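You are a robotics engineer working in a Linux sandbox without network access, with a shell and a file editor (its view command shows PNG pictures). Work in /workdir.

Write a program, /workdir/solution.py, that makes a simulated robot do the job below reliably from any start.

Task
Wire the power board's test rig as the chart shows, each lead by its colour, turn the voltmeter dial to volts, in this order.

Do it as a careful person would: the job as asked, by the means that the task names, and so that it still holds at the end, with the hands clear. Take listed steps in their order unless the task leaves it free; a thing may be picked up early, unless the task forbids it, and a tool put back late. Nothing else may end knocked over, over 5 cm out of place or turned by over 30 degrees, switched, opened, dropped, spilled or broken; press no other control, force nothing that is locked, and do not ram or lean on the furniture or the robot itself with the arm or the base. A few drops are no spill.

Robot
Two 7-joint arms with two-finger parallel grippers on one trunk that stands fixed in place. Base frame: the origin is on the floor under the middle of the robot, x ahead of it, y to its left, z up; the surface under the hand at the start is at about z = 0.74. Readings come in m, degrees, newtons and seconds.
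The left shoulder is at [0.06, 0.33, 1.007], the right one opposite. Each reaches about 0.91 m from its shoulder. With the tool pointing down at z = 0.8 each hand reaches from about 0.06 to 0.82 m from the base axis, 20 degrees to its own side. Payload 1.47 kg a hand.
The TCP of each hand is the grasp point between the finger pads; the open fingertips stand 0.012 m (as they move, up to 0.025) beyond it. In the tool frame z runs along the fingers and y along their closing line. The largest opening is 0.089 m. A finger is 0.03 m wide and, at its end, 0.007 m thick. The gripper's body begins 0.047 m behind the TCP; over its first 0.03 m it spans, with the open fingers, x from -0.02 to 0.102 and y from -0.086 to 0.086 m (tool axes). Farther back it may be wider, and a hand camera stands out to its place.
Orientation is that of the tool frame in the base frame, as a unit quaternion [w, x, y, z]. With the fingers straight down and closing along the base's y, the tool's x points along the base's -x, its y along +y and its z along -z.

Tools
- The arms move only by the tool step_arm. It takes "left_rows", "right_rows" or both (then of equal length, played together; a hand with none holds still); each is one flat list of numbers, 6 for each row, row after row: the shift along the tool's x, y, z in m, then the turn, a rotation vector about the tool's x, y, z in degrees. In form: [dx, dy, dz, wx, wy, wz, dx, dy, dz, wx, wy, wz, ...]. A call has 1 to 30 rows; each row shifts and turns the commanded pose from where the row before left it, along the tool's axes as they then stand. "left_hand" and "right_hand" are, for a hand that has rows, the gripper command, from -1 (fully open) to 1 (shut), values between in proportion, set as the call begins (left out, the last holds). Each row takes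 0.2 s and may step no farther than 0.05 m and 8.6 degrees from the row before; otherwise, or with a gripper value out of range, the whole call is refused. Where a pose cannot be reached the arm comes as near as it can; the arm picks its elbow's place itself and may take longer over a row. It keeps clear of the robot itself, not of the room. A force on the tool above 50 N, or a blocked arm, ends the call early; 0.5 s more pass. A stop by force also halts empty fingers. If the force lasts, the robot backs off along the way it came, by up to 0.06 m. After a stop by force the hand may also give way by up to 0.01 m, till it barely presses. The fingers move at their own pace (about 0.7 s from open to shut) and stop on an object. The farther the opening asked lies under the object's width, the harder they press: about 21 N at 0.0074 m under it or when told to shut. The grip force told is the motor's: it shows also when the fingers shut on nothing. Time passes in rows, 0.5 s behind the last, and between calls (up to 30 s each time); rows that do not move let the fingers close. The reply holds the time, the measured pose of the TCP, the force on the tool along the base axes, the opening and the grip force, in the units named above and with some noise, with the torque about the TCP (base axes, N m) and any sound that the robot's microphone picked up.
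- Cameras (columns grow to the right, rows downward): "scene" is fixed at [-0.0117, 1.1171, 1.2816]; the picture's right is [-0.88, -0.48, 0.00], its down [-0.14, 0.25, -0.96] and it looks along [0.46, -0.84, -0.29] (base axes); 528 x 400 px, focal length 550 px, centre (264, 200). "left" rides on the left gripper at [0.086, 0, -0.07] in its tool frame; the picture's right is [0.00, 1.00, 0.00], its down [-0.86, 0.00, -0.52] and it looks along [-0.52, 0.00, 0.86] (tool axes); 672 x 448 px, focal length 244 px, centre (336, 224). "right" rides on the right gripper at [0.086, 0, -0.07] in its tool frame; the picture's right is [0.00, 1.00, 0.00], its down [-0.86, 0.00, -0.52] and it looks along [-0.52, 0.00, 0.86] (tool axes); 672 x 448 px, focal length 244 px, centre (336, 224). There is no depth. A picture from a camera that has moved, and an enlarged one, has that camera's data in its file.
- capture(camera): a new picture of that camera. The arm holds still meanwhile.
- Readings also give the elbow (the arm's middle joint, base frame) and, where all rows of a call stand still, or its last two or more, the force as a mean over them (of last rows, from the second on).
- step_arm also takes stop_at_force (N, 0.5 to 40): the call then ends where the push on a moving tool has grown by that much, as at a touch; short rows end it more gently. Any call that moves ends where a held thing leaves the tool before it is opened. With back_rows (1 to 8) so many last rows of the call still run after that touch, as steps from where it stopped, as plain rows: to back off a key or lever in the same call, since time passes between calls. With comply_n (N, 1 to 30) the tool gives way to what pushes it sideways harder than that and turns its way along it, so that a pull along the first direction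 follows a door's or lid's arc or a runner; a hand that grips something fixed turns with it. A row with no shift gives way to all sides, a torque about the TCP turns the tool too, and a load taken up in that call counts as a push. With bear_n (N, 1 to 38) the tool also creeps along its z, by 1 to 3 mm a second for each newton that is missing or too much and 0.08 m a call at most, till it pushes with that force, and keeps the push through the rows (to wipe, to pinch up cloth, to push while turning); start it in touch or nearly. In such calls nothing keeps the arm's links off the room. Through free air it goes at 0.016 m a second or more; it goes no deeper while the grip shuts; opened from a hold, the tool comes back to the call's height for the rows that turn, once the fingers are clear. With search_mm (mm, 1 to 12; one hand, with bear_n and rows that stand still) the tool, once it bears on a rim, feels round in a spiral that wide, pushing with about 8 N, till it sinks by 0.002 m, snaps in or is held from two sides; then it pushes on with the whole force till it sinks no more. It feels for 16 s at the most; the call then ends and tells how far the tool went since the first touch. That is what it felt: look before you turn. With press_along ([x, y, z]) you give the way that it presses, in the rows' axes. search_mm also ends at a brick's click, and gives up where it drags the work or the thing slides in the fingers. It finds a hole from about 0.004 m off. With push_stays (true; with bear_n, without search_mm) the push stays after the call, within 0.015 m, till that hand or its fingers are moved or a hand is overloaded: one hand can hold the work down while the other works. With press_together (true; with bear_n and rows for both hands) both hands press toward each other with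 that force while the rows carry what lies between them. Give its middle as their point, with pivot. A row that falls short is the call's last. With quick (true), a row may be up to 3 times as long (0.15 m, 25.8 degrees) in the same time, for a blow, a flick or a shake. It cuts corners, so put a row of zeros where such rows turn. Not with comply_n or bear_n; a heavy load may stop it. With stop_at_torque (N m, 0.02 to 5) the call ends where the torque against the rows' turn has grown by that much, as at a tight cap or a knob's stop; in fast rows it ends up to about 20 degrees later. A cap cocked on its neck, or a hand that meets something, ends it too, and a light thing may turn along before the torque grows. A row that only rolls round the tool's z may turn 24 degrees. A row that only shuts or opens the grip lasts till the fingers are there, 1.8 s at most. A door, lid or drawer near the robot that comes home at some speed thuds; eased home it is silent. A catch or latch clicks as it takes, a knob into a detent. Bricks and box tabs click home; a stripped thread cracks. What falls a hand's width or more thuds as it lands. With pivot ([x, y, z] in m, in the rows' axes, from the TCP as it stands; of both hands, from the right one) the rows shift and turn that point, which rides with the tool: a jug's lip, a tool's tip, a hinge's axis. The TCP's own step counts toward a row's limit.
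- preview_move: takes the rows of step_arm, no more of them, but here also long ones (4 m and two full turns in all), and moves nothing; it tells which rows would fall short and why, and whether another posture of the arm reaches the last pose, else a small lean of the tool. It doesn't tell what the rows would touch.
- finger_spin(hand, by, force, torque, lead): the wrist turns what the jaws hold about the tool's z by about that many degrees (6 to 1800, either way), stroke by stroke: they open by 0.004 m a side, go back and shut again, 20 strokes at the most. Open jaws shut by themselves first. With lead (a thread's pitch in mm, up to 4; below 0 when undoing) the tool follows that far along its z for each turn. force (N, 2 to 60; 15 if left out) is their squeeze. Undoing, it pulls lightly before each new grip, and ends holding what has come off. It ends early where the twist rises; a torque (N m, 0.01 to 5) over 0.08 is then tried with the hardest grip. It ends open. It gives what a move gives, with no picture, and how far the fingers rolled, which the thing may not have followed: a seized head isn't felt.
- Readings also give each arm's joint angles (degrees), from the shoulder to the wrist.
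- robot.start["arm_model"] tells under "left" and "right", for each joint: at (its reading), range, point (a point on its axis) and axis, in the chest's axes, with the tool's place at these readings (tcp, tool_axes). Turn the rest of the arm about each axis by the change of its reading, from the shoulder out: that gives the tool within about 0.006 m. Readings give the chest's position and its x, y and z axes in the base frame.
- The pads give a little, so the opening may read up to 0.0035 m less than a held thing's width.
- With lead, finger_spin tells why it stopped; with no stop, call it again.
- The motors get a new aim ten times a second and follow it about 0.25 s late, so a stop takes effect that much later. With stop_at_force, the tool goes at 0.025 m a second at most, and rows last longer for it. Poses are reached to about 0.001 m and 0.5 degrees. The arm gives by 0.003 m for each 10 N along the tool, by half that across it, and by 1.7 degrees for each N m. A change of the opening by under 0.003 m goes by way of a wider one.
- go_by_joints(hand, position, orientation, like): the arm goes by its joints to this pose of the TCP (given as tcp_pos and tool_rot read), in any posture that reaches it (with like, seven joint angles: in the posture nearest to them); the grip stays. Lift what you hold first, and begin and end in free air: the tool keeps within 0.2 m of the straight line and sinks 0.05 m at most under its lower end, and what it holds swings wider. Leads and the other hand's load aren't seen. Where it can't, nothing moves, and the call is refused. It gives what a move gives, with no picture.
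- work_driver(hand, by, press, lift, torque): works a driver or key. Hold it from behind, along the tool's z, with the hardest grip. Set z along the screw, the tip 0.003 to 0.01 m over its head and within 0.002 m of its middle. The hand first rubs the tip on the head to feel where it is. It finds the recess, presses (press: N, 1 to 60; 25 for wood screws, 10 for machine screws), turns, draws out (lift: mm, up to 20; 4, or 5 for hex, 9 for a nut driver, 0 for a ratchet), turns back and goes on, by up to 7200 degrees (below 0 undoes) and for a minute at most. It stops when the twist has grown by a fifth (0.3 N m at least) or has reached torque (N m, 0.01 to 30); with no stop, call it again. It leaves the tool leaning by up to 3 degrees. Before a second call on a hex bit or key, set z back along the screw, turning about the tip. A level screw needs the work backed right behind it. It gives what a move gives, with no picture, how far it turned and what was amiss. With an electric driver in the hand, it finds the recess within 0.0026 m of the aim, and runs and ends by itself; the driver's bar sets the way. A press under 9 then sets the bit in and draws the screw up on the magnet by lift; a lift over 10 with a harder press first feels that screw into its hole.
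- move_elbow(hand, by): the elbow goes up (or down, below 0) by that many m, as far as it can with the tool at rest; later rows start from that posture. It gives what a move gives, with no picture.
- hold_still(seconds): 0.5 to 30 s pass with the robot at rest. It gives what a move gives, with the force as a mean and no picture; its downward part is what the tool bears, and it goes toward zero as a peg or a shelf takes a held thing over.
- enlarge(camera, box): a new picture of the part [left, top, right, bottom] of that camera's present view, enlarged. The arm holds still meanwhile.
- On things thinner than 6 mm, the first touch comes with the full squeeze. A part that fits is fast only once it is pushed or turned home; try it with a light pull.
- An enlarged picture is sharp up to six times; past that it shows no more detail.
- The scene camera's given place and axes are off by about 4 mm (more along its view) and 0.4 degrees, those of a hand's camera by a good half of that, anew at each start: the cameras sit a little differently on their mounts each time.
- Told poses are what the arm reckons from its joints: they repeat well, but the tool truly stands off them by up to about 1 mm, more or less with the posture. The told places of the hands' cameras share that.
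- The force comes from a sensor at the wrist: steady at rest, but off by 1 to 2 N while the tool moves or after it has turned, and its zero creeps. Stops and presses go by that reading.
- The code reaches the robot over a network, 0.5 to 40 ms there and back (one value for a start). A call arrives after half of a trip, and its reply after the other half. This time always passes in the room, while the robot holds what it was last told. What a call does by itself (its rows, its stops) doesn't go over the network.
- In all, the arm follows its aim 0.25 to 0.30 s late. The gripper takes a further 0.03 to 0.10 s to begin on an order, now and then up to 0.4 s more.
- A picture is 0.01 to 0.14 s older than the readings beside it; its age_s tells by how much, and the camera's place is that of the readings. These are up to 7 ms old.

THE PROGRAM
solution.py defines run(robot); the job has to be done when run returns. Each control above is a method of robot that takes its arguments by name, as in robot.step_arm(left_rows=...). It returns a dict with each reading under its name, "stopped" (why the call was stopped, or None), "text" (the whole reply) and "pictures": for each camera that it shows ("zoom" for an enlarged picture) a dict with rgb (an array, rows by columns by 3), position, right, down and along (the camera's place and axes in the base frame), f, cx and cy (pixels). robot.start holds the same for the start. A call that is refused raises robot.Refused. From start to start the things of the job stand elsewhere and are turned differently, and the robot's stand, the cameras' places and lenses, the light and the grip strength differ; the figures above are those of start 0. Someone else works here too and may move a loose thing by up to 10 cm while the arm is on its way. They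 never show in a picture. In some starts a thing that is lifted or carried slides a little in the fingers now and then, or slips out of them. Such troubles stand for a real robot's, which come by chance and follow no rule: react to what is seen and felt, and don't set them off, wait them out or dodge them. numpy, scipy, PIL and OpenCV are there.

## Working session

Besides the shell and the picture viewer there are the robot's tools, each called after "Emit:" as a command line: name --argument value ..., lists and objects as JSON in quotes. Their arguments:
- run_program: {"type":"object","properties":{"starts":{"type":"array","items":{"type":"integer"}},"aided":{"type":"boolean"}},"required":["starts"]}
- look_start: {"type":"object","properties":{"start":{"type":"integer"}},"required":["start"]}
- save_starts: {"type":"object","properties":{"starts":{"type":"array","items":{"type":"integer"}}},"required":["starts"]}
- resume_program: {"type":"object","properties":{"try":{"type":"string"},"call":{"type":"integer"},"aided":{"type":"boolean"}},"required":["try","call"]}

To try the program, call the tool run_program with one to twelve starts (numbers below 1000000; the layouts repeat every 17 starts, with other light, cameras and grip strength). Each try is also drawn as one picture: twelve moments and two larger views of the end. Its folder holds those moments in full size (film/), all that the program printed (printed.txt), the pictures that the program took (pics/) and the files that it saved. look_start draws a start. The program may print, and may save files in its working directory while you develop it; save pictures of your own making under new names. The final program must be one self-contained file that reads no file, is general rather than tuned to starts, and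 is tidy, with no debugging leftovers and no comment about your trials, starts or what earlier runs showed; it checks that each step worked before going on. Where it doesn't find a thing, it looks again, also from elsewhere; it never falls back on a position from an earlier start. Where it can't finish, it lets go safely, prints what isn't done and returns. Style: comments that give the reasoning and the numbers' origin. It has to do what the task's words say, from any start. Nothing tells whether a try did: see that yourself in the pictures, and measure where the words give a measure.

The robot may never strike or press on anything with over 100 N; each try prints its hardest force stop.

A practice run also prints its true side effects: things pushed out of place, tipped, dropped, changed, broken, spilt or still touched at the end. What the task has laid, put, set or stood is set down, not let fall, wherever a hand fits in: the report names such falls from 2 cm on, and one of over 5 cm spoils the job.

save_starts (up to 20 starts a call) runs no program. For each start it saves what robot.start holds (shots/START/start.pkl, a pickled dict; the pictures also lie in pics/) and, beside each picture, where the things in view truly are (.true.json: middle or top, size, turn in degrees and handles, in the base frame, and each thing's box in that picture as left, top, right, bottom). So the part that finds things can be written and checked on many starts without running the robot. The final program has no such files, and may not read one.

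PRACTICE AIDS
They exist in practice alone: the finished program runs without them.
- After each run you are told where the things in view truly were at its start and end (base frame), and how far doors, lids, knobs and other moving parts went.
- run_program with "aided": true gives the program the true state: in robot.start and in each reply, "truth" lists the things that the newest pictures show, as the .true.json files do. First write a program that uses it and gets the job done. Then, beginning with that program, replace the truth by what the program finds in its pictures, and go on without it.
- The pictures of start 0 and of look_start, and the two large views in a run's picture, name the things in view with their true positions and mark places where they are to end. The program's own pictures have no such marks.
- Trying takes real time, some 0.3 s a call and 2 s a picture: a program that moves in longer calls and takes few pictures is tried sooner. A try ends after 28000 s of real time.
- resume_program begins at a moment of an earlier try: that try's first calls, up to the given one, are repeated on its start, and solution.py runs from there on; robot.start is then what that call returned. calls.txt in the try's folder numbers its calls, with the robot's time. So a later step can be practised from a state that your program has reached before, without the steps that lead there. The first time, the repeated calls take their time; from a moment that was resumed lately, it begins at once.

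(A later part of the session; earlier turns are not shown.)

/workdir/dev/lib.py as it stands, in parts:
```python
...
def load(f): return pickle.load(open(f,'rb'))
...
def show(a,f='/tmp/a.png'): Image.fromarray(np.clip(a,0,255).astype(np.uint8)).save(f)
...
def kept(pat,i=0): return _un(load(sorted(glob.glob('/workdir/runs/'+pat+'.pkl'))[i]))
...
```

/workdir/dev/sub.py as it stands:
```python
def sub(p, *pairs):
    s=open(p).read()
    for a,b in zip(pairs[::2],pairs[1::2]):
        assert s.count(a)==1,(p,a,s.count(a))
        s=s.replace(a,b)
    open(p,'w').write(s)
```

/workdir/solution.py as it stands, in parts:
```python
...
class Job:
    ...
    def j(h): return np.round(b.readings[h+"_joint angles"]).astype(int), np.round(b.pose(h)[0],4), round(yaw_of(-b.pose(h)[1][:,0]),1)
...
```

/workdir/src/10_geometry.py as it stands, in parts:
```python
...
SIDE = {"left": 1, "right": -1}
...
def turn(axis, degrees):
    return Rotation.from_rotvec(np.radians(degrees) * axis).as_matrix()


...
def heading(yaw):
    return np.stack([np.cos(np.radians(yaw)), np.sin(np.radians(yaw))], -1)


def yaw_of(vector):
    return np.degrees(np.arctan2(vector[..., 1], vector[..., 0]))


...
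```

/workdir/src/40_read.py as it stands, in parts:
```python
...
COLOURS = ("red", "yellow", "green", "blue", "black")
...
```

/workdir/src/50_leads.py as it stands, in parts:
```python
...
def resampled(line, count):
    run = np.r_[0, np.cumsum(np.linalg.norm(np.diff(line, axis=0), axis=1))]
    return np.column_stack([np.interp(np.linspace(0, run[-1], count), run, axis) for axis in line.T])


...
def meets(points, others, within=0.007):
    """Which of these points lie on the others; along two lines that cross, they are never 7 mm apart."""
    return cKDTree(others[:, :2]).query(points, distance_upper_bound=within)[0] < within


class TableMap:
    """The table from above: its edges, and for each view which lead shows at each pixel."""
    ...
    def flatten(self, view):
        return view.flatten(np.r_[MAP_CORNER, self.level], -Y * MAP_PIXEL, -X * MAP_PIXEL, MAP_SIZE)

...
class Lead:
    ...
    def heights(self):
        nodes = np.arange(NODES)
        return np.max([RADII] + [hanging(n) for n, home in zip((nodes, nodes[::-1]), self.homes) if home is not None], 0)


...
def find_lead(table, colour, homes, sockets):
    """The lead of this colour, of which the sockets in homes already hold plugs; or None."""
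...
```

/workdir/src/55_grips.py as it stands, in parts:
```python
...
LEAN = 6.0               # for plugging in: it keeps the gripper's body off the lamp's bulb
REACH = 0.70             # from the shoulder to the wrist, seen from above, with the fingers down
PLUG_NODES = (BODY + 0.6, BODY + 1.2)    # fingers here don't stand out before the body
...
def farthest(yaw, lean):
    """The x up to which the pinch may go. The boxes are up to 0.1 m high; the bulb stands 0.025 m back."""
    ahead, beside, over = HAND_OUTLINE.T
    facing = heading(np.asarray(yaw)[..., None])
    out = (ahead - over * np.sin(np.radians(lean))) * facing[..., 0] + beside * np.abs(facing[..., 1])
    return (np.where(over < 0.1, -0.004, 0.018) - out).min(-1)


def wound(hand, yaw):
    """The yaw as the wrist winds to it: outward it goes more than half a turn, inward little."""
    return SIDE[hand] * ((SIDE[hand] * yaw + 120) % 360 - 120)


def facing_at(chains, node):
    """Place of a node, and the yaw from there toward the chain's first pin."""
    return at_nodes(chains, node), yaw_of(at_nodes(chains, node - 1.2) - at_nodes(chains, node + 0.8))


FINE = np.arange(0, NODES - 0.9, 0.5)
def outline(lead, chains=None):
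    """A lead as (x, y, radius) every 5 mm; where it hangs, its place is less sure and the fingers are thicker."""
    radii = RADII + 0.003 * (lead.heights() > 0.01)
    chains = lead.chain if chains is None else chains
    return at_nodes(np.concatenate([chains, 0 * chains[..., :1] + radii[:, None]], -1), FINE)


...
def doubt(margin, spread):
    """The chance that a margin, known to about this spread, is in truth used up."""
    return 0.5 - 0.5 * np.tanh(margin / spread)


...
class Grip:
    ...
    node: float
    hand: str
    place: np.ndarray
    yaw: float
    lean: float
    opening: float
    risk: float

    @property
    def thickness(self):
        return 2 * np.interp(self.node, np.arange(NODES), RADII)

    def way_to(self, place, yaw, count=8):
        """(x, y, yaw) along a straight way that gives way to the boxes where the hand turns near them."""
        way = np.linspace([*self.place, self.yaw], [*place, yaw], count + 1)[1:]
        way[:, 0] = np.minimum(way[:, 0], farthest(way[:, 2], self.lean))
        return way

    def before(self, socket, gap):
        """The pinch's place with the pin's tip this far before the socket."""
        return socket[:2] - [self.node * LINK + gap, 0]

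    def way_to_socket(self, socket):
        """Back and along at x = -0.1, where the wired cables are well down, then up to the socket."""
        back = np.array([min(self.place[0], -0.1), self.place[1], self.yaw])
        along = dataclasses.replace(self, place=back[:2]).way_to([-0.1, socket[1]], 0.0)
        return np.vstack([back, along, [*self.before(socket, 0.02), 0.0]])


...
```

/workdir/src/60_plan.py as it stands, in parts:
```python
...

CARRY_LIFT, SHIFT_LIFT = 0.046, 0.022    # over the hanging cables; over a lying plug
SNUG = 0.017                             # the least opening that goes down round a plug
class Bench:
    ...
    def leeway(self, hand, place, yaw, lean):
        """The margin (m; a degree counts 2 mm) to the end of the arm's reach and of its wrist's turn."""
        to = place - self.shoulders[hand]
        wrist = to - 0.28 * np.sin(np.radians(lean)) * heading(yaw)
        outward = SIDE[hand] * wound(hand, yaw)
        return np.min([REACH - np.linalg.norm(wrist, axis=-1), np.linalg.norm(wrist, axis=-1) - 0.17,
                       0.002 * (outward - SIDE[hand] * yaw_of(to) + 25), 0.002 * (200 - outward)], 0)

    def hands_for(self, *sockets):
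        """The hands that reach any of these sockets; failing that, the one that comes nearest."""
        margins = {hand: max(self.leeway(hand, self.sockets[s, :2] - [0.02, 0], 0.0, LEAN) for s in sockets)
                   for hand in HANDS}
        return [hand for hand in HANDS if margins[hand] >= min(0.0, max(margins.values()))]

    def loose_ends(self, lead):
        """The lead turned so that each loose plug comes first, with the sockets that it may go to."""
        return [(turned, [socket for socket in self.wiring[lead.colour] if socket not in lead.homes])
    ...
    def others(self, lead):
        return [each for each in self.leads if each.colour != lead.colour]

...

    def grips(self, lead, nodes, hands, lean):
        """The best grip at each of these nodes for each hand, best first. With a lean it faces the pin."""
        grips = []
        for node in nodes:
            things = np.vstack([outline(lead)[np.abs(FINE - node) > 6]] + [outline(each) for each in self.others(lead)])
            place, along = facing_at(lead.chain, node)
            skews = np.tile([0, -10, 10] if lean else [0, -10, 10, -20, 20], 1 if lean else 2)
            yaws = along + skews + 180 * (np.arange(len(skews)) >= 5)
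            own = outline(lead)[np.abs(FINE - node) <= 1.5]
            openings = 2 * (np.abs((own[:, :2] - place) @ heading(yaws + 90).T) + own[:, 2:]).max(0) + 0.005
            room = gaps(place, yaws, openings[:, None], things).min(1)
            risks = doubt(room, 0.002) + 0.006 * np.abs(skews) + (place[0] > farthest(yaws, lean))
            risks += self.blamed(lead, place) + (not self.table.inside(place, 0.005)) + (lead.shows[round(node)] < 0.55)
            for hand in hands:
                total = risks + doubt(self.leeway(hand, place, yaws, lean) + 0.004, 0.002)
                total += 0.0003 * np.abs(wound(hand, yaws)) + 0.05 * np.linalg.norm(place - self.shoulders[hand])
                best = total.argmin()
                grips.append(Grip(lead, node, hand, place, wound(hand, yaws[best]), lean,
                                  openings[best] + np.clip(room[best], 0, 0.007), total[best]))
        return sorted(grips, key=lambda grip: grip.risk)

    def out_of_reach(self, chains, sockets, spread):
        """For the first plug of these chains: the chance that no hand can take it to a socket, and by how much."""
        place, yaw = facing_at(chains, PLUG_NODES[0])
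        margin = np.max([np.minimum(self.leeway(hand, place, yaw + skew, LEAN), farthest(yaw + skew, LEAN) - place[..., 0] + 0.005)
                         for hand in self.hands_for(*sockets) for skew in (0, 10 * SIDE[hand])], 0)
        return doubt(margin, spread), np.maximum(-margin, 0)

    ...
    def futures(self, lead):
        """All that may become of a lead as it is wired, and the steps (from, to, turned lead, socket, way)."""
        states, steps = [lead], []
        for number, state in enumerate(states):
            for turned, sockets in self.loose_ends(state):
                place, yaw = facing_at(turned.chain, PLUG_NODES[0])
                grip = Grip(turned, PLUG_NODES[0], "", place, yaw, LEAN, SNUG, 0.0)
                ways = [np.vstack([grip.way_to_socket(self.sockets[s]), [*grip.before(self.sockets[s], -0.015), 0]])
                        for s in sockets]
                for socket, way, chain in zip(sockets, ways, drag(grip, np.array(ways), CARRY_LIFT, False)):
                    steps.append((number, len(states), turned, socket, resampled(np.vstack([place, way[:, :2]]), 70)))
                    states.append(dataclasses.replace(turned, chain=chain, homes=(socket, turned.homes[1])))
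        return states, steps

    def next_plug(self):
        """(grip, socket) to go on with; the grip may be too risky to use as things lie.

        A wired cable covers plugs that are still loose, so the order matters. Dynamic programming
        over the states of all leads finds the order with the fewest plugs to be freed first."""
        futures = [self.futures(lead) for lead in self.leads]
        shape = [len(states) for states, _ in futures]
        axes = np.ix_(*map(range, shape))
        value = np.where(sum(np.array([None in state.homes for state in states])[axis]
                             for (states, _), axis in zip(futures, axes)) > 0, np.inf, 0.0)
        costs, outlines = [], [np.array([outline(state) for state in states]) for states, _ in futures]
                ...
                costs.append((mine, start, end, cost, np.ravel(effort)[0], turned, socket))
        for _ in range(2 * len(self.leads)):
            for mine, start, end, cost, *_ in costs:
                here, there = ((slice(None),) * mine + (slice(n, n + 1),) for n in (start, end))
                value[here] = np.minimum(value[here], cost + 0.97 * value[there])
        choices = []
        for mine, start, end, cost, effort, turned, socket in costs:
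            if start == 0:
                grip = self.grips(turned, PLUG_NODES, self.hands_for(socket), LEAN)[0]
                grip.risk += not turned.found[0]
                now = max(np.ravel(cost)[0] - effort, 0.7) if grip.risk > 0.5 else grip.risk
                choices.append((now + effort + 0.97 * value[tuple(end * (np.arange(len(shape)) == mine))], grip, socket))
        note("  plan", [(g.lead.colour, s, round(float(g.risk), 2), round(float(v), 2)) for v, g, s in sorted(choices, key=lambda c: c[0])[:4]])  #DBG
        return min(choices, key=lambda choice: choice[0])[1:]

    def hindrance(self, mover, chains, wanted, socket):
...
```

```bash
cd /workdir; export OMP_NUM_THREADS=1; python dev/sum.py 016_start28 016_start26 016_start33 | cut -c1-170; grep -n "CHART_X" src/40_read.py | head -3; python - <<'E'
import pickle
s=pickle.load(open('shots/0/start.pkl','rb'))
for h in ('left','right'): print([j['range'] for j in s['arm_model'][h]['joints']] if isinstance(s['arm_model'][h],dict) and 'joints' in s['arm_model'][h] else s['arm_model'][h])
E
```

```text
== 016_start28
rig 13 13 
k003 n0 bla11r y4 r0.03 t0.2 [0.3 0.1 0.6] 
k006 n1 gre8r y7 r0.03 t0.1 [-0.6 0.2 0.6] 
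k009 n2 yel1l y16 r0.03 t0.1 search [-1.3 -0.6 0.1] 
k012 n3 red0l y37 r0.04 t0.2 [0.1 0.3 1.3] 
k015 n4 blu6r y14 r0.03 t0.1 search search [-0.5 -2.5 0.4] False FAIL not plugged in
k018 n5 [('red', (True, False))] 5 blu3r y-14 r0.03 t0.3 [-0.5 -0.3 1.6] 
k021 n6 [('red', (True, False))] 5 bla9r y9 r0.03 t0.1 [ 0.3 -0.2 0.6] 
k024 n7 [('red', (True, False))] 5 gre10r y-48 r2.04 S:red 19 left [-83. 252.] 86 [-74. 331. -23.] t0.3 t3.6
k027 n7 red2l y-51 r0.84 S:red 13 left [-130. 239.] -40 [-230. 410. -3.] t0.8 t0.3
k030 n7 gre10r y-66 r2.05 S:black 20 right [-168. -185.] 18 [-146. -206. 15.] t0.5 t-0.1
k033 n7 gre10r y-66 r2.05 S:black 20 right [-163. -195.] 11 [-140. -219. 8.] t0.3 t-0.0
k036 n7 gre10r y-66 r2.05 S:black 20 right [-161. -197.] 7 [-139. -172. 6.] t0.3 t-0.2
k039 n7 gre10r y-66 r2.05 S:black 20 right [-155. -187.] 4 [-141. -219. -1.] t0.4 t-0.1
k042 n7 gre10r y-66 r2.05 S:black 20 right [-154. -195.] -5 [-128. -212. -10.] t3.2 FAIL landed on something
k045 n7 gre10r y-66 r2.05 S:black 21 right [-161. -191.] -4 [-148. -219. -1.] t0.4 t-0.1
k048 n7 gre10r y-67 r2.05 S:black 21 right [-163. -198.] -2 [-143. -224. -11.] t0.4 t-0.1
k051 n7 gre10r y-67 r2.05 S:black 21 right [-163. -196.] -6 [-141. -218. 2.] t0.3 t-0.2
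k054 n7 gre10r y-67 r2.05 S:black 21 right [-162. -198.] -5 [-170. -168. -2.] t0.4 t-0.0 heard: pop
k057 n6 gre10r y-66 r2.05 S:blue 30 left [-163. 100.] -16 [-133. 97. -13.] t-0.2 t-0.1
k060 n6 gre10r y-66 r2.05 S:blue 29 left [-171. 103.] -2 [-134. 96. -2.] t0.3 t-0.4
k063 n6 gre10r y-66 r2.05 S:blue 29 right [-169. 100.] -2 [-161. 70. -3.] t0.2 t-0.1
k066 n6 gre10r y-66 r2.05 S:blue 29 left [-176. 87.] 3 [-143. 73. -1.] t3.3 FAIL landed on something
k069 n6 gre10r y-66 r2.05 FAIL nothing frees it
k070 n6 gre10r y-66 r2.59 S:blue 25 right [-187. 63.] -23 [-160. 85. -20.] t0.1 t-0.2
k073 n5 gre10r y-76 r2.32 FAIL nothing frees it
k074 n5 gre10r y-76 r2.83 FAIL nothing frees it
k075 n5 gre10r y-76 r3.3 FAIL nothing frees it
k076 n5 gre10r y-76 r3.71 FAIL nothing frees it
k077 n5 gre10r y-76 r4.08 FAIL nothing frees it
k078 n5 gre10r y-76 r4.42 FAIL nothing frees it
k079 n5 gre10r y-76 r4.72 FAIL nothing frees it
k080 n5 gre10r y-76 r5.0 FAIL nothing frees it
k081 n5 gre10r y-76 r5.24 FAIL nothing frees it
k082 n5 gre10r y-76 r5.46 FAIL nothing frees it
k083 n5 gre10r y-76 r5.66 FAIL nothing frees it
k084 n5 gre10r y-76 r5.84 FAIL nothing frees it
k085 n5 gre10r y-76 r6.0 FAIL nothing frees it
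k086 n5 gre10r y-76 r6.15 FAIL nothing frees it
k087 n5 gre10r y-76 r6.28 FAIL nothing frees it
k088 n5 gre10r y-76 r6.39 FAIL nothing frees it
k089 n5 gre10r y-76 r6.5 FAIL nothing frees it
k090 n5 gre10r y-76 r6.59 FAIL nothing frees it
k091 n5 gre10r y-76 r6.68 FAIL nothing frees it
k092 n5 gre10r y-76 r6.76 FAIL nothing frees it
k093 n5 gre10r y-76 r6.83 FAIL nothing frees it
k094 n5 gre10r y-76 r6.89 FAIL nothing frees it
k095 n5 gre10r y-76 r6.94 FAIL nothing frees it
k096 n5 gre10r y-76 r7.0 FAIL nothing frees it
k097 n5 gre10r y-76 r7.04 FAIL nothing frees it
k098 n5 gre10r y-76 r7.08 FAIL nothing frees it
k099 n5 gre10r y-75 r7.12 FAIL nothing frees it
k100 n5 gre10r y-76 r7.15 FAIL nothing frees it
k101 n5 gre10r y-76 r7.18 FAIL nothing frees it
k102 n5 gre10r y-76 r7.21 FAIL nothing frees it
k103 n5 gre10r y-76 r7.23 FAIL nothing frees it
k104 n5 gre10r y-76 r7.25 FAIL nothing frees it
k105 n5 gre10r y-76 r7.27 FAIL nothing frees it
k106 n5 gre10r y-75 r7.29 FAIL nothing frees it
k107 n5 gre10r y-76 r7.31 FAIL nothing frees it
k108 n5 gre10r y-76 r7.32 FAIL nothing frees it
Not done: wiring the leads, turning the dial to volts, checking the wiring (not wired: red, yellow, green, blue, black).

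== 016_start26
rig 13 13 
k003 n0 bla11r y-16 r0.03 t-0.4 [-2.6 -0.3 2.4] 
k006 n1 yel1l y-10 r0.03 t-0.3 [-2.7 0.4 2.8] 
k009 n2 red2l y8 r0.03 t-0.3 search [-2.3 -0.2 -1. ] 
k012 n3 blu3l y-19 r0.04 t-0.3 [-1.5 0.8 2. ] 
k015 n4 bla9r y-11 r0.03 t-0.4 [ 0.2 -0.5 1. ] 
k018 n5 gre8r y-13 r0.04 t-0.9 [-0.6 -0.5 1.9] 
k021 n6 gre10r y0 r0.03 t-0.6 search [-1.7 0.9 -0.7] 
k024 n7 yel5l y2 r0.03 t-0.2 [-0.3 1. 0.5] 
k027 n8 blu6r y-69 r0.05 t-0.4 [ 1. -0.6 0.2] 
k030 n9 red0l y-41 r1.04 S:blue 23 left [-193. 109.] 29 [-165. 97. 20.] t0.0 t-0.7
k033 n9 red0l y-40 r1.04 S:yellow 20 left [-147. 217.] 43 [-119. 230. 39.] t-0.3 t-0.6
k036 n9 red0l y-40 r1.04 S:blue 22 left [-176. 100.] 19 [-147. 80. 19.] t0.1 t-0.8
k039 n9 red0l y-40 r1.04 S:blue 22 left [-171. 92.] 10 [-138. 85. 16.] t-0.2 t-0.8
k042 n9 red0l y-40 r1.04 S:red 24 right [-208. 181.] 52 [-240. 191. -52.] t-0.1 t-0.2 FAIL shift cut short
k045 n9 red0l y-35 r1.04 S:blue 22 left [-168. 93.] 3 [-176. 123. 12.] t-0.1 t-0.7
k048 n9 red0l y-35 r1.04 S:red 14 left [-119. 169.] -31 [-156. 156. -31.] t0.0 t0.0 heard: pop
k051 n8 yel5l y170 r0.07 t-0.3 [-0.3 0.8 0.3] 
k054 n9 red0l y-43 r1.04 S:red 12 left [-117. 166.] -35 [-216. 235. -24.] t3.2 FAIL landed on something
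k057 n9 red0l y-42 r1.04 S:blue 24 left [-185. 79.] 14 [-194. 108. -7.] t0.1 t-0.4
k060 n9 red0l y-42 r1.04 S:blue 23 left [-185. 98.] -7 [-177. 134. -3.] t3.2 FAIL landed on something
k063 n9 red0l y-42 r1.04 S:blue 17 left [-129. 109.] 24 [-130. 146. 31.] t0.0 t2.7
k066 n9 red0l y-40 r0.04 t-0.2 [-0.7 0.2 1.1] 
k069 n10 p0 0.1 p1 1.7 p2 0.8 p3 2.6 p5 0.2 p6 1.7 p8 0.3 p9 -0.2 p10 0.7 p11 -0.8
k070 n10
DIAL [ 0.0413 -0.3168  0.8604] 149.9 90.5
DIAL [ 0.0416 -0.3165  0.8604] 90.4 91.5
k073 n10
All five leads are wired as the chart shows, and the dial is at VOLTS.

== 016_start33
rig 13 13 
k003 n0 yel1l y0 r0.03 t0.4 [-0.9 -0.1 2.1] 
k006 n1 bla11r y-20 r0.03 t0.0 [-1.1 -0.2 0.7] 
k009 n2 gre10r y-15 r0.04 t0.1 [ 0.3 -0.1 1.7] 
k012 n3 blu6r y37 r0.04 t0.2 [ 0.8 -0.3 0.6] 
k015 n4 red0l y-16 r0.03 t0.2 [ 0.1 -0.2 1.2] 
k018 n5 gre8l y33 r0.04 t-0.1 [ 0.9 -0.4 1.2] 
k021 n6 yel5l y12 r0.03 t0.2 [-0.2 -0.4 1.6] 
k024 n7 red2l y-78 r1.05 S:red 3.6 left [-138. 30.] 102 [-157. 63. 161.] t0.3 t0.2
k027 n7 red2l y-75 r1.05 S:red 3.6 right [-164. 63.] -75 [-132. 78. -14.] t0.1 t3.4
k030 n7 red2l y-46 r1.04 S:red 18 left [-211. 202.] 111 [-230. 255. 187.] t0.5 t-0.1
k033 n7 red2l y-83 r1.05 S:red 9 left [-197. 203.] 99 [-128. 207. 164.] t3.9 FAIL landed on something
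k036 n7 red2l y-83 r2.05 S:red 11 left [-200. 222.] 101 [-168. 200. 159.] t0.3 t3.7
k039 n7 red2l y-89 r1.05 S:red 3.6 left [-148. 135.] 91 [-124. 214. 166.] t3.6 FAIL landed on something
k042 n7 red2l y-88 r1.59 S:red 14 left [-183. 229.] 131 [-209. 151. 148.] t0.2 t0.0
k045 n7 blu3l y20 r1.1 S:blue 8 left [ -68. -172.] 23 [-111. -146. -24.] t0.3 t0.3
k048 n7 blu3l y-19 r0.04 t0.3 [ 1. -0.1 1. ] 
k051 n8 bla9r y-84 r1.03 S:black 11 left [-138. -118.] 83 [ -94. -179. 47.] t0.4 t0.0
k054 n8 bla9r y-126 r0.29 FAIL not there or not free
k057 n8 red2l y216 r1.08 S:red 3.6 left [-278. 144.] 36 [-303. 99. -44.] t0.5 t0.4
k060 n8 red2l y221 r1.08 S:red 3.6 left [-295. 89.] 41 [-263. 84. -29.] t0.4 t0.4
k063 n8 bla9r y-127 r0.42 FAIL not there or not free
k066 n8 red2l y225 r1.09 S:red 9 left [-233. 121.] 78 [-244. 151. 6.] t0.5 t-0.2
k069 n8 red2l y200 r0.1 t-0.2 [ 1.5 -0. 1.4] 
k072 n9 bla9r y-127 r0.32 FAIL not there or not free
k075 n9 bla9r y-126 r0.84 S:black 15 left [ -84. -124.] 88 [-142. -170. 96.] t0.5 t-0.1
k078 n9 bla9r y-103 r0.05 t0.2 [0.6 0. 0.1] 
k081 n10 p0 0.6 p1 0.2 p2 0.3 p3 0.0 p5 0.9 p6 0.4 p8 0.8 p9 -0.4 p10 0.0 p11 -0.6
k082 n10
DIAL [ 0.0398 -0.3169  0.8603] 150.1 90.0
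DIAL [ 0.0403 -0.3169  0.8597] 89.4 90.6
k085 n10
All five leads are wired as the chart shows, and the dial is at VOLTS.

99:CHART_X = 0.19      # the chart stands behind the boxes; its distance only sets the scale of the print
105:    flat, seen = view.flatten(np.array([CHART_X, 0.45, level + 0.55]), -Y * 0.001, -Z * 0.001, (900, 550))
{'at': [52.07, -17.56, -13.99, 105.02, -4.22, 92.05, -141.45], 'range': [[-175.0, 175.0], [-116.0, 118.0], [-175.0, 175.0], [-3.0, 181.0], [-175.0, 175.0], [-95.0, 178.0], [-175.0, 175.0]], 'point': [[0.06, 0.33, 0.0], [0.06, 0.33, 0.0], [0.0057, 0.3997, 0.2794], [0.0455, 0.3692, 0.2947], [0.3146, 0.162, 0.3841], [0.3146, 0.162, 0.3841], [0.374, 0.1147, 0.2871]], 'axis': [[0.0, 0.0, -1.0], [0.7887, 0.6147, 0.0], [0.1854, -0.2379, -0.9534], [0.6237, 0.7783, -0.0729], [-0.7815, 0.6229, -0.0356], [0.6233, 0.782, 0.0007], [-0.0003, -0.0007, 1.0]], 'slides': [False, False, False, False, False, False, False], 'tcp': [0.3741, 0.1148, 0.1373], 'tool_axes': [[-1.0, 0.0002, -0.0003], [0.0002, 1.0, 0.0007], [0.0003, 0.0007, -1.0]]}
{'at': [61.84, -30.76, -23.45, 116.85, -11.72, 91.74, -138.87], 'range': [[-175.0, 175.0], [-116.0, 118.0], [-175.0, 175.0], [-3.0, 181.0], [-175.0, 175.0], [-95.0, 178.0], [-175.0, 175.0]], 'point': [[0.06, -0.33, 0.0], [0.06, -0.33, 0.0], [-0.0107, -0.4621, 0.2518], [0.0272, -0.4355, 0.2764], [0.2941, -0.2241, 0.3627], [0.2941, -0.2241, 0.3627], [0.3514, -0.1742, 0.2657]], 'axis': [[0.0, 0.0, 1.0], [-0.8817, 0.4719, 0.0], [-0.2413, -0.4509, 0.8593], [-0.6475, 0.7344, 0.2035], [0.7539, 0.6563, 0.0305], [-0.6566, 0.7543, 0.0005], [-0.0003, 0.0004, -1.0]], 'slides': [False, False, False, False, False, False, False], 'tcp': [0.3513, -0.1741, 0.1159], 'tool_axes': [[-1.0, 0.0015, 0.0003], [0.0015, 1.0, 0.0004], [-0.0003, 0.0004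, -1.0]]}
```

```bash
cd /workdir; export OMP_NUM_THREADS=1; python dev/seq.py 016_start28 3 36 0.5
```

```text
(no output)
```

View /tmp/a.png

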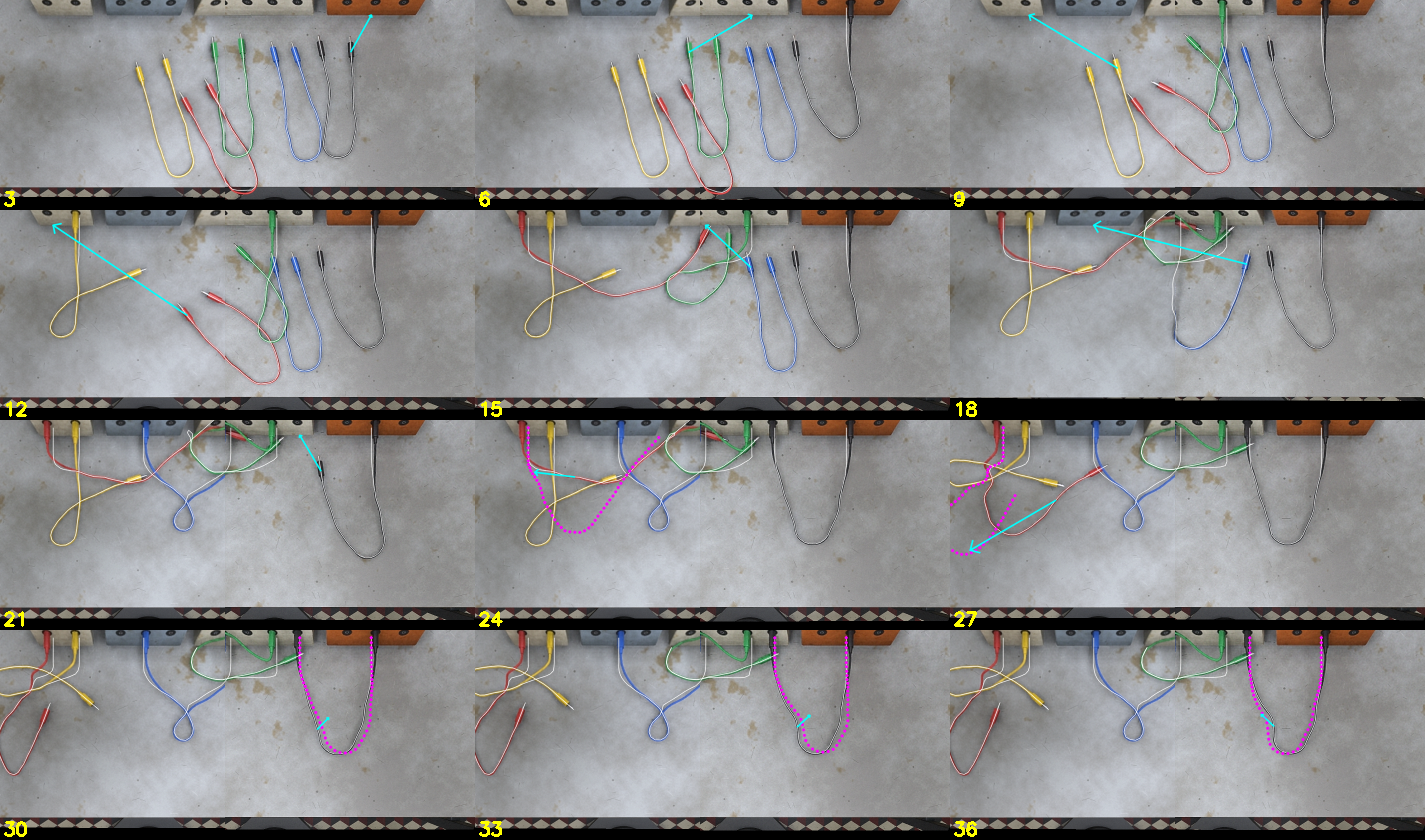

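```bash
cd /workdir; export OMP_NUM_THREADS=1; cat > /tmp/t.py <<'E'
exec(open('dev/lib.py').read())
K=kept('016_start28/k030_survey'); R=kept('016_start28/k*_rig')
ims=[]
for v in K['views']:
    f,seen=v.flatten(np.r_[0.03,0.15,K['table']+.004],-Y*.0005,-X*.0005,(700,420)); ims.append(f*seen[...,None])
t=TableMap(K['views'],K['table'])
leads=[find_lead(t,c,K['wired'][c],R['sockets']) for c in COLOURS]
for im in ims:
  for l in leads:
    if l.colour=='green':
        for i,p in enumerate(l.chain): cv2.circle(im,tuple(np.round((np.array([.03,.15])-p)[::-1]*2000).astype(int).tolist()),2,(255,255,255) if i%5 else (255,0,255),-1)
g=[l for l in leads if l.colour=='green'][0]
print(g.found,g.homes,np.round(g.shows,2),np.round(g.chain[::5],3),np.round(g.heights(),3))
show(np.hstack(ims))
E
python /tmp/t.py
```

```text
(True, np.True_) (8, None) [0.5  0.5  0.   0.   0.   0.   0.   0.   0.   0.94 0.95 0.96 0.9  0.96
 0.93 0.96 0.96 0.77 0.32 0.82 0.9  0.88 0.86 0.86 0.91 0.95 0.91 0.88
 0.92 0.95 0.93 0.95 0.88 0.86 0.89 0.7  0.32 0.91 0.96 0.96 0.96 0.96
 0.93 0.95 0.96 0.95 0.95 0.81 0.93 1.   1.   0.9  0.44 0.  ] [[ 0.015 -0.103]
 [-0.035 -0.103]
 [-0.065 -0.079]
 [-0.065 -0.017]
 [-0.063  0.037]
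 [-0.024  0.066]
 [-0.035  0.067]
 [-0.067  0.026]
 [-0.062 -0.028]
 [-0.047 -0.082]
 [-0.029 -0.129]] [0.042 0.042 0.042 0.042 0.042 0.042 0.042 0.04  0.037 0.033 0.028 0.022
 0.016 0.011 0.007 0.004 0.002 0.002 0.002 0.002 0.002 0.002 0.002 0.002
 0.002 0.002 0.002 0.002 0.002 0.002 0.002 0.002 0.002 0.002 0.002 0.002
 0.002 0.002 0.002 0.002 0.002 0.002 0.002 0.002 0.002 0.002 0.002 0.002
 0.004 0.006 0.006 0.006 0.004 0.002]
```

View /tmp/a.png

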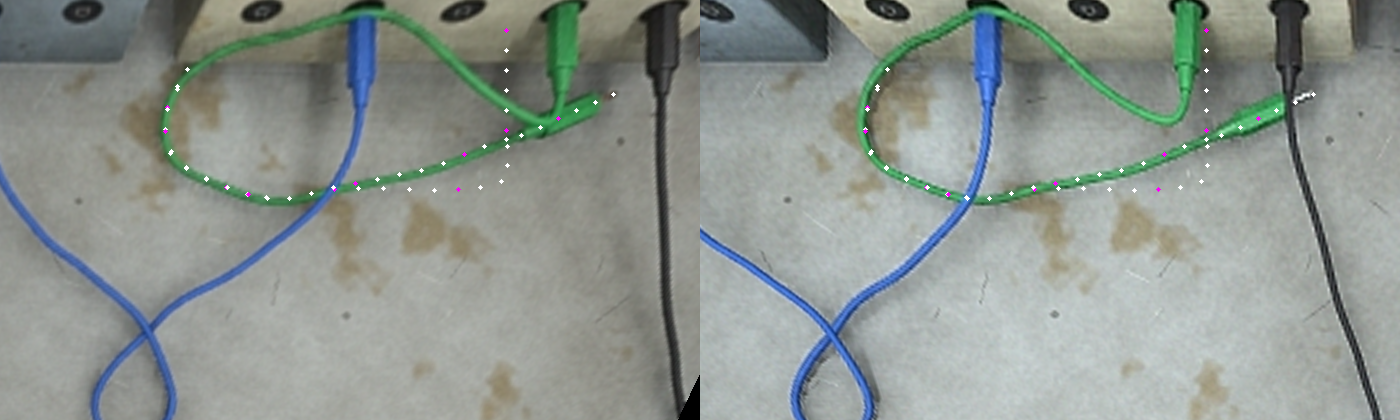

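```bash
cd /workdir; awk '/k054_survey/,/k057_survey/' runs/016_start28/log.txt | cut -c1-210; echo ......;  awk '/k070_survey/,/k073_survey/' runs/016_start28/log.txt | cut -c1-210; echo ......; awk '/k048_survey/,/k051_survey/' runs/016_start26/log.txt | cut -c1-230
```

```text
keep k054_survey
SURVEY {'red': [0], 'yellow': [1], 'green': [8], 'blue': [3, 6], 'black': [9, 11]} [] 5
  plan [('green', 10, 2.05, 1.78), ('yellow', 5, 1.13, 1.84), ('red', 2, 0.03, 1.92)]
WIRE green 10 right [-0.031 -0.125] -67 2.05
  shifts [('black', 21, 'r', 0.02, 0.04), ('blue', 30, 'r', 0.03, 0.05), ('blue', 30, 'l', 0.03, 0.05), ('blue', 39, 'r', 0.05, 0.07), ('black', 27, 'r', 0.05, 0.07)]
SHIFT black 21 right [-162. -198.] -5 [-170. -168.   -2.]
  789.0 l [-315.2  518.4  359.7] yaw -0 F[-0.3, -0.7, -0.1] o32.0 j[  47  -55  -39  -32 -165] 
  789.0 r [-161.5 -198.8  198.7] yaw -5 F[-0.2, -0.2, 0.4] o32.5 j[  46   -8  -36   -6 -162] 
  790.4 r [-162.2 -198.8  128.9] yaw -4 F[-0.2, -0.1, 0.0] o24.4 j[  45    0  -36    0 -167] 
keep k055_close
  793.6 r [-169.7 -196.8   78.3] yaw -2 F[-0.2, -0.2, 0.0] o19.5 j[  44    6  -35    6 -174] 
  796.6 r [-171.6 -198.    31.8] yaw -2 F[0.2, -0.1, 0.1] o19.5 j[  31   13  -21    9 -176] 
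  797.8 r [-170.2 -196.8   31. ] yaw -2 F[0.0, -0.2, -0.1] o19.5 j[  28   13  -18    8 -175] 
  799.9 r [-170.6 -196.6   25.2] yaw -2 F[0.0, 0.2, 0.3] o19.5 j[  27   14  -17    9 -176] stopped in row 8 : changed by as much as was asked; the commanded pose now lies on the row's line, as far along as the 
  touch 0.4
  800.7 r [-170.6 -196.5   25.2] yaw -2 F[0.2, 0.1, 0.2] o19.5 j[  27   14  -17    9 -176] 
  801.6 r [-170.6 -196.5   25.2] yaw -2 F[0.0, 0.0, 0.2] o2.3 j[  27   14  -17    9 -176] 
  804.3 r [-178.6 -167.4   47.4] yaw 1 F[0.1, -0.2, -0.1] o2.3 j[  30    9  -16    5 -171] 
  806.0 r [-178.6 -167.2   31.1] yaw 1 F[-0.2, 0.2, 0.1] o2.3 j[  29   12  -15    7 -172] 
  808.5 r [-178.4 -167.1   24.8] yaw 1 F[-0.1, 0.0, 0.0] o2.3 j[  29   13  -15    8 -173] stopped in row 10 : changed by as much as was asked; the commanded pose now lies on the row's line, as far along as the 
  touch -0.0
  809.5 r [-178.5 -167.    25.4] yaw 1 F[0.0, 0.9, 1.4] o19.2 j[  29   13  -15    8 -173] 
keep k056_shift
  810.7 r [-185.3 -167.5   40.6] yaw 1 F[0.3, -0.1, -0.2] o19.5 j[  29   10  -16    5 -171] 
  812.9 r [-196.8 -167.6   80.7] yaw 1 F[0.8, 0.3, -0.3] o32.5 j[  30    1  -16    1 -167] 
  814.8 r [-211.9 -166.9  210. ] yaw 1 F[0.2, 0.0, 0.0] o29.9 j[  29  -16  -14   -4 -162] heard: pop
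  817.4 l [-190.   209.5  389.5] yaw 0 F[-0.3, -0.5, -0.3] o32.0 j[  66   -9  -37   -5 -150] 
  817.4 r [-190.3 -210.2  390. ] yaw -0 F[0.0, -0.1, 0.2] o32.0 j[  27  -15  -16   -4 -168] 
keep k057_survey
......
keep k070_survey
SURVEY {'red': [0], 'yellow': [1], 'green': [8], 'blue': [3, 6], 'black': [11]} [] 5
  plan [('green', 10, 2.59, 2.45), ('yellow', 5, 1.13, 2.51), ('red', 2, 0.03, 2.58), ('black', 9, 1.05, 2.62)]
WIRE green 10 right [-0.031 -0.124] -66 2.59
  shifts [('blue', 25, 'r', 0.03, 0.05), ('blue', 25, 'l', 0.03, 0.05), ('blue', 38, 'r', 0.05, 0.06), ('blue', 38, 'l', 0.06, 0.08)]
SHIFT blue 25 right [-187.   63.] -23 [-160.   85.  -20.]
  966.0 l [-312.9  518.7  360.6] yaw -0 F[-0.3, 0.1, 0.2] o32.0 j[  50  -57  -40  -33 -164] 
  966.0 r [-187.4   62.6  198.2] yaw -23 F[0.0, -0.2, 0.1] o32.0 j[  56   10  -18    4 -120] 
  967.4 r [-187.4   62.4  129.7] yaw -23 F[-0.2, -0.2, 0.1] o23.9 j[  58   16  -20    7 -122] 
  968.5 r [-187.3   62.4  128.1] yaw -23 F[0.0, -0.2, 0.0] o23.9 j[  58   16  -20    7 -123] 
keep k071_close
  972.1 r [-175.3   59.6   78.8] yaw -10 F[0.2, 0.3, 0.0] o27.3 j[  54   22  -16    9 -137] 
  975.1 r [-177.2   59.9   30.5] yaw -10 F[0.2, -0.1, 0.0] o27.3 j[  52   27  -14   10 -138] 
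  976.3 r [-175.9   59.7   31.7] yaw -10 F[0.0, 0.0, 0.0] o27.3 j[  52   27  -14   10 -138] 
  977.4 r [-176.9   59.2   30.4] yaw -10 F[0.3, 0.1, 0.0] o27.3 j[  52   27  -14   10 -138] 
  979.6 r [-176.9   59.4   24.9] yaw -10 F[-0.1, 0.0, 0.2] o27.3 j[  52   28  -14   11 -139] stopped in row 8 : changed by as much as was asked; the commanded pose now lies on the row's line, as far along as th
  touch 0.1
  980.3 r [-176.9   59.4   24.9] yaw -10 F[-0.3, 0.1, 0.3] o27.3 j[  52   28  -14   11 -139] 
  981.5 r [-176.5   59.5   25.2] yaw -10 F[0.1, 0.2, 0.2] o3.1 j[  51   28  -14   11 -139] 
  984.3 r [-149.2   81.8   47. ] yaw -7 F[-0.3, -0.2, -0.1] o3.1 j[  50   30  -12    9 -141] 
  986.0 r [-148.8   81.9   30.9] yaw -7 F[0.0, -0.1, 0.3] o3.1 j[  49   32  -12   10 -141] 
  988.4 r [-149.1   81.8   24.6] yaw -7 F[0.2, -0.1, 0.2] o3.1 j[  49   33  -12   10 -141] stopped in row 9 : changed by as much as was asked; the commanded pose now lies on the row's line, as far along as the 
  touch -0.2
  989.4 r [-149.1   81.7   25.1] yaw -7 F[-0.1, -0.6, 1.2] o20.0 j[  49   33  -12   10 -141] 
keep k072_shift
  990.6 r [-155.3   81.5   40.4] yaw -7 F[0.1, -0.1, -0.2] o20.0 j[  50   30  -12    9 -140] 
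  992.9 r [-167.5   82.2   80.7] yaw -7 F[0.1, -0.2, 0.2] o32.0 j[  51   24  -12    7 -138] 
  994.4 r [-182.7   81.3  210.1] yaw -7 F[0.0, -0.2, -0.2] o32.0 j[  51   12  -11    2 -134] 
  997.1 l [-190.1  209.6  390.2] yaw 0 F[0.0, 0.5, 0.2] o32.0 j[  71   -9  -41   -6 -149] 
  997.1 r [-188.5 -209.4  390.6] yaw 0 F[-0.1, 0.0, -0.1] o32.0 j[  41  -16  -27   -7 -166] 
  998.3 l [-189.8  210.   389.4] yaw 0 F[-0.1, 0.4, 0.0] o32.0 j[  51   -7  -23   -3 -152] 
keep k073_survey
......
keep k048_survey
SURVEY {'red': [2], 'yellow': [1, 5], 'green': [8, 10], 'blue': [3, 6], 'black': [9, 11]} [] 5
  plan [('red', 0, 1.04, 1.26)]
WIRE red 0 left [-0.035  0.121] -35 1.04
  shifts [('red', 14, 'l', 0.04, 0.02), ('blue', 22, 'l', 0.03, 0.05), ('blue', 22, 'r', 0.04, 0.06), ('blue', 16, 'l', 0.04, 0.06), ('yellow', 17, 'l', 0.05, 0.06)]
SHIFT red 14 left [-119.  169.] -31 [-156.  156.  -31.]
  734.9 l [-118.3  168.8  199.7] yaw -31 F[0.1, 0.3, -0.1] o31.5 j[ -30   26   59  -24 -175] 
  734.9 r [-362.8 -434.3  358.9] yaw 0 F[0.7, 0.5, 0.6] o32.5 j[  49  -56  -40  -33 -164] 
  736.2 l [-120.2  169.4  129. ] yaw -31 F[0.1, 0.3, -0.1] o23.5 j[ -28   31   54  -30 -172] 
  737.4 l [-118.7  169.   130. ] yaw -31 F[0.1, 0.3, -0.1] o23.5 j[ -28   31   54  -30 -172] 
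  738.5 l [-119.5  168.4  129. ] yaw -31 F[0.2, 0.3, -0.1] o23.5 j[ -28   31   54  -30 -172] 
keep k049_close
  741.6 l [-119.2  168.4   79.6] yaw -31 F[0.2, 0.2, 0.0] o13.5 j[ -25   36   50  -34 -170] 
  744.5 l [-119.4  168.9   31.4] yaw -32 F[0.2, 0.1, 0.0] o13.5 j[ -22   40   46  -40 -167] 
  746.9 l [-119.   169.4   25.4] yaw -32 F[-0.3, 0.3, 0.3] o13.5 j[ -21   41   45  -40 -166] stopped in row 9 : changed by as much as was asked; the commanded pose now lies on the row's line, as far along as the tool got
  touch 0.0
  747.6 l [-118.8  169.3   25.4] yaw -32 F[0.1, 0.0, 0.2] o13.5 j[ -21   41   45  -40 -166] 
  748.6 l [-118.9  169.2   25.4] yaw -32 F[0.0, 0.0, 0.1] o3.2 j[ -21   41   45  -40 -166] 
  751.6 l [-156.6  155.7   47.8] yaw -32 F[0.1, 0.3, -0.2] o3.2 j[ -25   35   50  -37 -165] 
  753.4 l [-156.1  155.4   31.4] yaw -32 F[0.3, 0.1, -0.2] o3.2 j[ -23   37   47  -39 -164] 
  755.8 l [-155.5  155.1   25.4] yaw -32 F[-0.2, 0.1, 0.5] o3.2 j[ -22   37   47  -40 -163] stopped in row 9 : changed by as much as was asked; the commanded pose now lies on the row's line, as far along as the tool got
  touch 0.0
  756.7 l [-155.5  155.2   25.4] yaw -32 F[-0.1, 0.0, 0.0] o20.0 j[ -22   37   47  -40 -163] 
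keep k050_shift
  757.9 l [-162.1  155.6   40.5] yaw -32 F[0.3, 0.1, 0.0] o20.0 j[ -24   35   49  -38 -164] 
  760.2 l [-171.8  155.6   81.8] yaw -32 F[5.4, -1.8, -1.0] o32.0 j[ -29   28   55  -32 -167] 
  762.5 l [-158.1  160.2  162.8] yaw -30 F[18.9, -3.8, -7.1] o34.5 j[ -40   22   67  -26 -169] stopped in row 4 : passed its limit at 60 N ; the commanded pose is now the measured one
  764.1 l [-147.6  166.3  183.7] yaw -24 F[16.4, -7.0, -14.5] o30.5 j[ -42   19   68  -24 -166] stopped in row 3 : passed its limit at 59 N ; the commanded pose is now the measured one
  764.1 r [-344.9 -410.9  362. ] yaw 0 F[0.7, 0.9, 0.4] o32.5 j[  51  -53  -40  -31 -162] stopped in row 3 : passed its limit at 59 N ; the commanded pose is now the measured one
  766.8 l [-190.3  210.6  390.4] yaw -0 F[-0.2, 0.1, 0.3] o30.7 j[  30   -2  -12    0 -163] heard: pop
  768.5 r [-189.7 -209.5  390.7] yaw -0 F[1.1, 0.9, 0.6] o32.5 j[  47   -4  -33   -2 -165] 
keep k051_survey
```

```bash
cd /workdir; export OMP_NUM_THREADS=1; cat dev/close.py; python dev/close.py 016_start33:55 016_start33:64 016_start33:73 016_start33:79
```

```text
# close.py run:k ... : close looks with the chains as traced
exec(open('dev/lib.py').read())
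ims=[]
for a in sys.argv[1:]:
    run,k=a.split(':'); K=kept(f'{run}/k{int(k):03d}_close'); v=K['view']; im=v.rgb.copy(); t=kept(f'{run}/k*_survey')['table']
    for l in K['leads']:
        p=v.project(np.column_stack([l.chain,t+l.heights()]))
        for q in p:
            if abs(q).max()<2000: cv2.circle(im,tuple(map(int,q)),5,(255,255,255),-1); cv2.circle(im,tuple(map(int,q)),4,tuple(map(int,PAL[COLOURS.index(l.colour)])),-1)
    cv2.drawMarker(im,tuple(map(int,v.project(np.r_[K['place'],t+.003]))),(255,0,255),0,30,2)
    cv2.putText(im,a[4:],(5,30),0,1,(255,255,0),2); ims.append(cv2.resize(im,None,fx=.6,fy=.6,interpolation=cv2.INTER_AREA))
while len(ims)%3: ims.append(ims[0]*0)
show(np.vstack([np.hstack(ims[i:i+3]) for i in range(0,len(ims),3)]))
```

View /tmp/a.png

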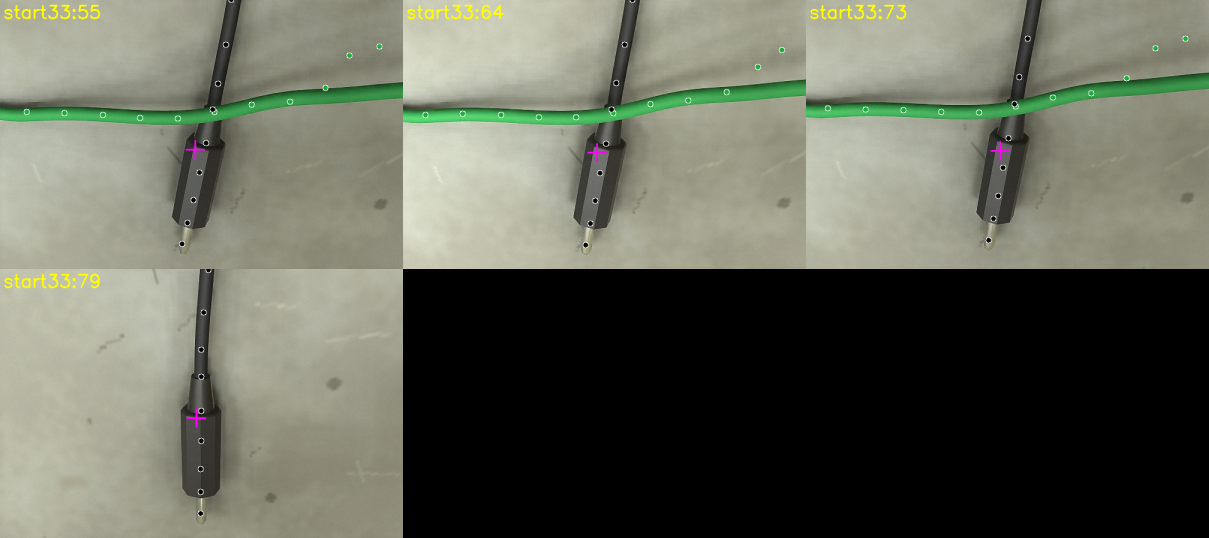

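```bash
cd /workdir; export OMP_NUM_THREADS=1; cat > /tmp/e.py <<'E'
exec(open('dev/sub.py').read())
sub('src/55_grips.py',
'''def wound(hand, yaw):
    """The yaw as the wrist winds to it: outward it goes more than half a turn, inward little."""
    return SIDE[hand] * ((SIDE[hand] * yaw + 120) % 360 - 120)
''','''def wound(hand, yaw, laps=0):
    """The yaw as the wrist winds to it. Inward it goes little way, outward so far that a second lap begins."""
    return SIDE[hand] * ((SIDE[hand] * yaw + 160) % 360 - 160 + 360 * laps)
''',
'''    def way_to(self, place, yaw, count=8):
        """(x, y, yaw) along a straight way that gives way to the boxes where the hand turns near them."""
        way = np.linspace([*self.place, self.yaw], [*place, yaw], count + 1)[1:]
        way[:, 0] = np.minimum(way[:, 0], farthest(way[:, 2], self.lean))
        return way
''','''    @property
    def ahead(self):
        """The yaw that faces the sockets in this grip's lap of the wrist."""
        return 360.0 * round((self.yaw - 20 * np.sign(self.yaw)) / 360)

    def way_to(self, place, yaw, count=8):
        """(x, y, yaw) along a straight way that gives way to the boxes where the hand turns near them."""
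        way = np.linspace([*self.place, self.yaw], [*place, yaw], count + 1)[1:]
        way[:, 0] = np.minimum(way[:, 0], farthest(way[:, 2], self.lean))
        return way
''',
'''way_to([-0.1, socket[1]], 0.0)
        return np.vstack([back, along, [*self.before(socket, 0.02), 0.0]])''',
'''way_to([-0.1, socket[1]], self.ahead)
        return np.vstack([back, along, [*self.before(socket, 0.02), self.ahead]])''')

sub('src/60_plan.py',
'CARRY_LIFT, SHIFT_LIFT = 0.046, 0.022 ','CARRY_LIFT, SHIFT_LIFT = 0.06, 0.022  ',
'''        """The margin (m; a degree counts 2 mm) to the end of the arm's reach and of its wrist's turn."""
        to = place - self.shoulders[hand]
        wrist = to - 0.28 * np.sin(np.radians(lean)) * heading(yaw)
        outward = SIDE[hand] * wound(hand, yaw)
        return np.min([REACH - np.linalg.norm(wrist, axis=-1), np.linalg.norm(wrist, axis=-1) - 0.17,
                       0.002 * (outward - SIDE[hand] * yaw_of(to) + 25), 0.002 * (200 - outward)], 0)

    def hands_for(self, *sockets):
        """The hands that reach any of these sockets; failing that, the one that comes nearest."""
        margins = {hand: max(self.leeway(hand, self.sockets[s, :2] - [0.02, 0], 0.0, LEAN) for s in sockets)
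                   for hand in HANDS}
        return [hand for hand in HANDS if margins[hand] >= min(0.0, max(margins.values()))]
''','''        """The margin (m; a degree counts 2 mm) to the end of the arm's reach and of its wrist's turn.

        From the arm's own bearing the last joint turns the hand 3 to 353 degrees outward; the elbow adds 25."""
        to = place - self.shoulders[hand]
        wrist = np.linalg.norm(to - 0.28 * np.sin(np.radians(lean)) * heading(yaw), axis=-1)
        outward = SIDE[hand] * (yaw - yaw_of(to))
        return np.min([REACH - wrist, wrist - 0.17, 0.002 * (outward + 25), 0.002 * (378 - outward)], 0)

    def arms_for(self, *sockets):
        """The (hand, laps of its wrist) that reach any of these sockets; failing that, the nearest."""
        places = self.sockets[list(sockets), :2] - [0.02, 0]
        margins = {(hand, laps): self.leeway(hand, places, wound(hand, 0.0, laps), LEAN).max()
                   for hand in HANDS for laps in (0, 1)}
        return [arm for arm, margin in margins.items() if margin >= min(0.0, max(margins.values()))]
''',
'''    def grips(self, lead, nodes, hands, lean):
        """The best grip at each of these nodes for each hand, best first. With a lean it faces the pin."""
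        grips = []
        for node in nodes:
            things = np.vstack([outline(lead)[np.abs(FINE - node) > 6]] + [outline(each) for each in self.others(lead)])
            place, along = facing_at(lead.chain, node)
''','''    def beside(self, lead, node):
        """All that fingers at this node have to miss. A trace that has run twice along one cable is no second one."""
        own, far = outline(lead), np.abs(FINE - node) > 6
        far &= ~meets(own[:, :2], resampled(own[~far], 100), 0.0025) | (own[:, 2] > 0.003)
        return np.vstack([own[far]] + [outline(each) for each in self.others(lead)])

    def grips(self, lead, nodes, arms, lean):
        """The best grip at each of these nodes for each arm, best first. With a lean it faces the pin."""
        grips = []
        for node in nodes:
            things, (place, along) = self.beside(lead, node), facing_at(lead.chain, node)
''',
'''            for hand in hands:
                total = risks + doubt(self.leeway(hand, place, yaws, lean) + 0.004, 0.002)
                total += 0.0003 * np.abs(wound(hand, yaws)) + 0.05 * np.linalg.norm(place - self.shoulders[hand])
                best = total.argmin()
                grips.append(Grip(lead, node, hand, place, wound(hand, yaws[best]), lean,
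''','''            for hand, laps in arms:
                wrists = wound(hand, yaws, laps)
                total = risks + doubt(self.leeway(hand, place, wrists, lean) + 0.004, 0.002)
                total += 0.0003 * np.abs(wrists) + 0.05 * np.linalg.norm(place - self.shoulders[hand])
                best = total.argmin()
                grips.append(Grip(lead, node, hand, place, wrists[best], lean,
''',
'''        margin = np.max([np.minimum(self.leeway(hand, place, yaw + skew, LEAN), farthest(yaw + skew, LEAN) - place[..., 0] + 0.005)
                         for hand in self.hands_for(*sockets) for skew in (0, 10 * SIDE[hand])], 0)
''','''        margin = np.max([np.minimum(self.leeway(hand, place, wound(hand, yaw + skew, laps), LEAN),
                                    farthest(yaw + skew, LEAN) - place[..., 0] + 0.005)
                         for hand, laps in self.arms_for(*sockets) for skew in (-10, 0, 10)], 0)
''',
'''[*grip.before(self.sockets[s], -0.015), 0]])''','''[*grip.before(self.sockets[s], -0.015), 0.0]])''',
'''    def next_plug(self):
        """(grip, socket) to go on with; the grip may be too risky to use as things lie.
''','''    def next_plugs(self):
        """Each (grip, socket) to go on with, best first; a grip may be too risky to use as things lie.
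''',
'self.grips(turned, PLUG_NODES, self.hands_for(socket), LEAN)[0]','self.grips(turned, PLUG_NODES, self.arms_for(socket), LEAN)[0]',
'''        return min(choices, key=lambda choice: choice[0])[1:]
''','''        return [choice[1:] for choice in sorted(choices, key=lambda choice: choice[0])]
''')
E
python /tmp/e.py; sed -n '/def hindrance/,$p' src/60_plan.py | wc -l
```

```text
85
```

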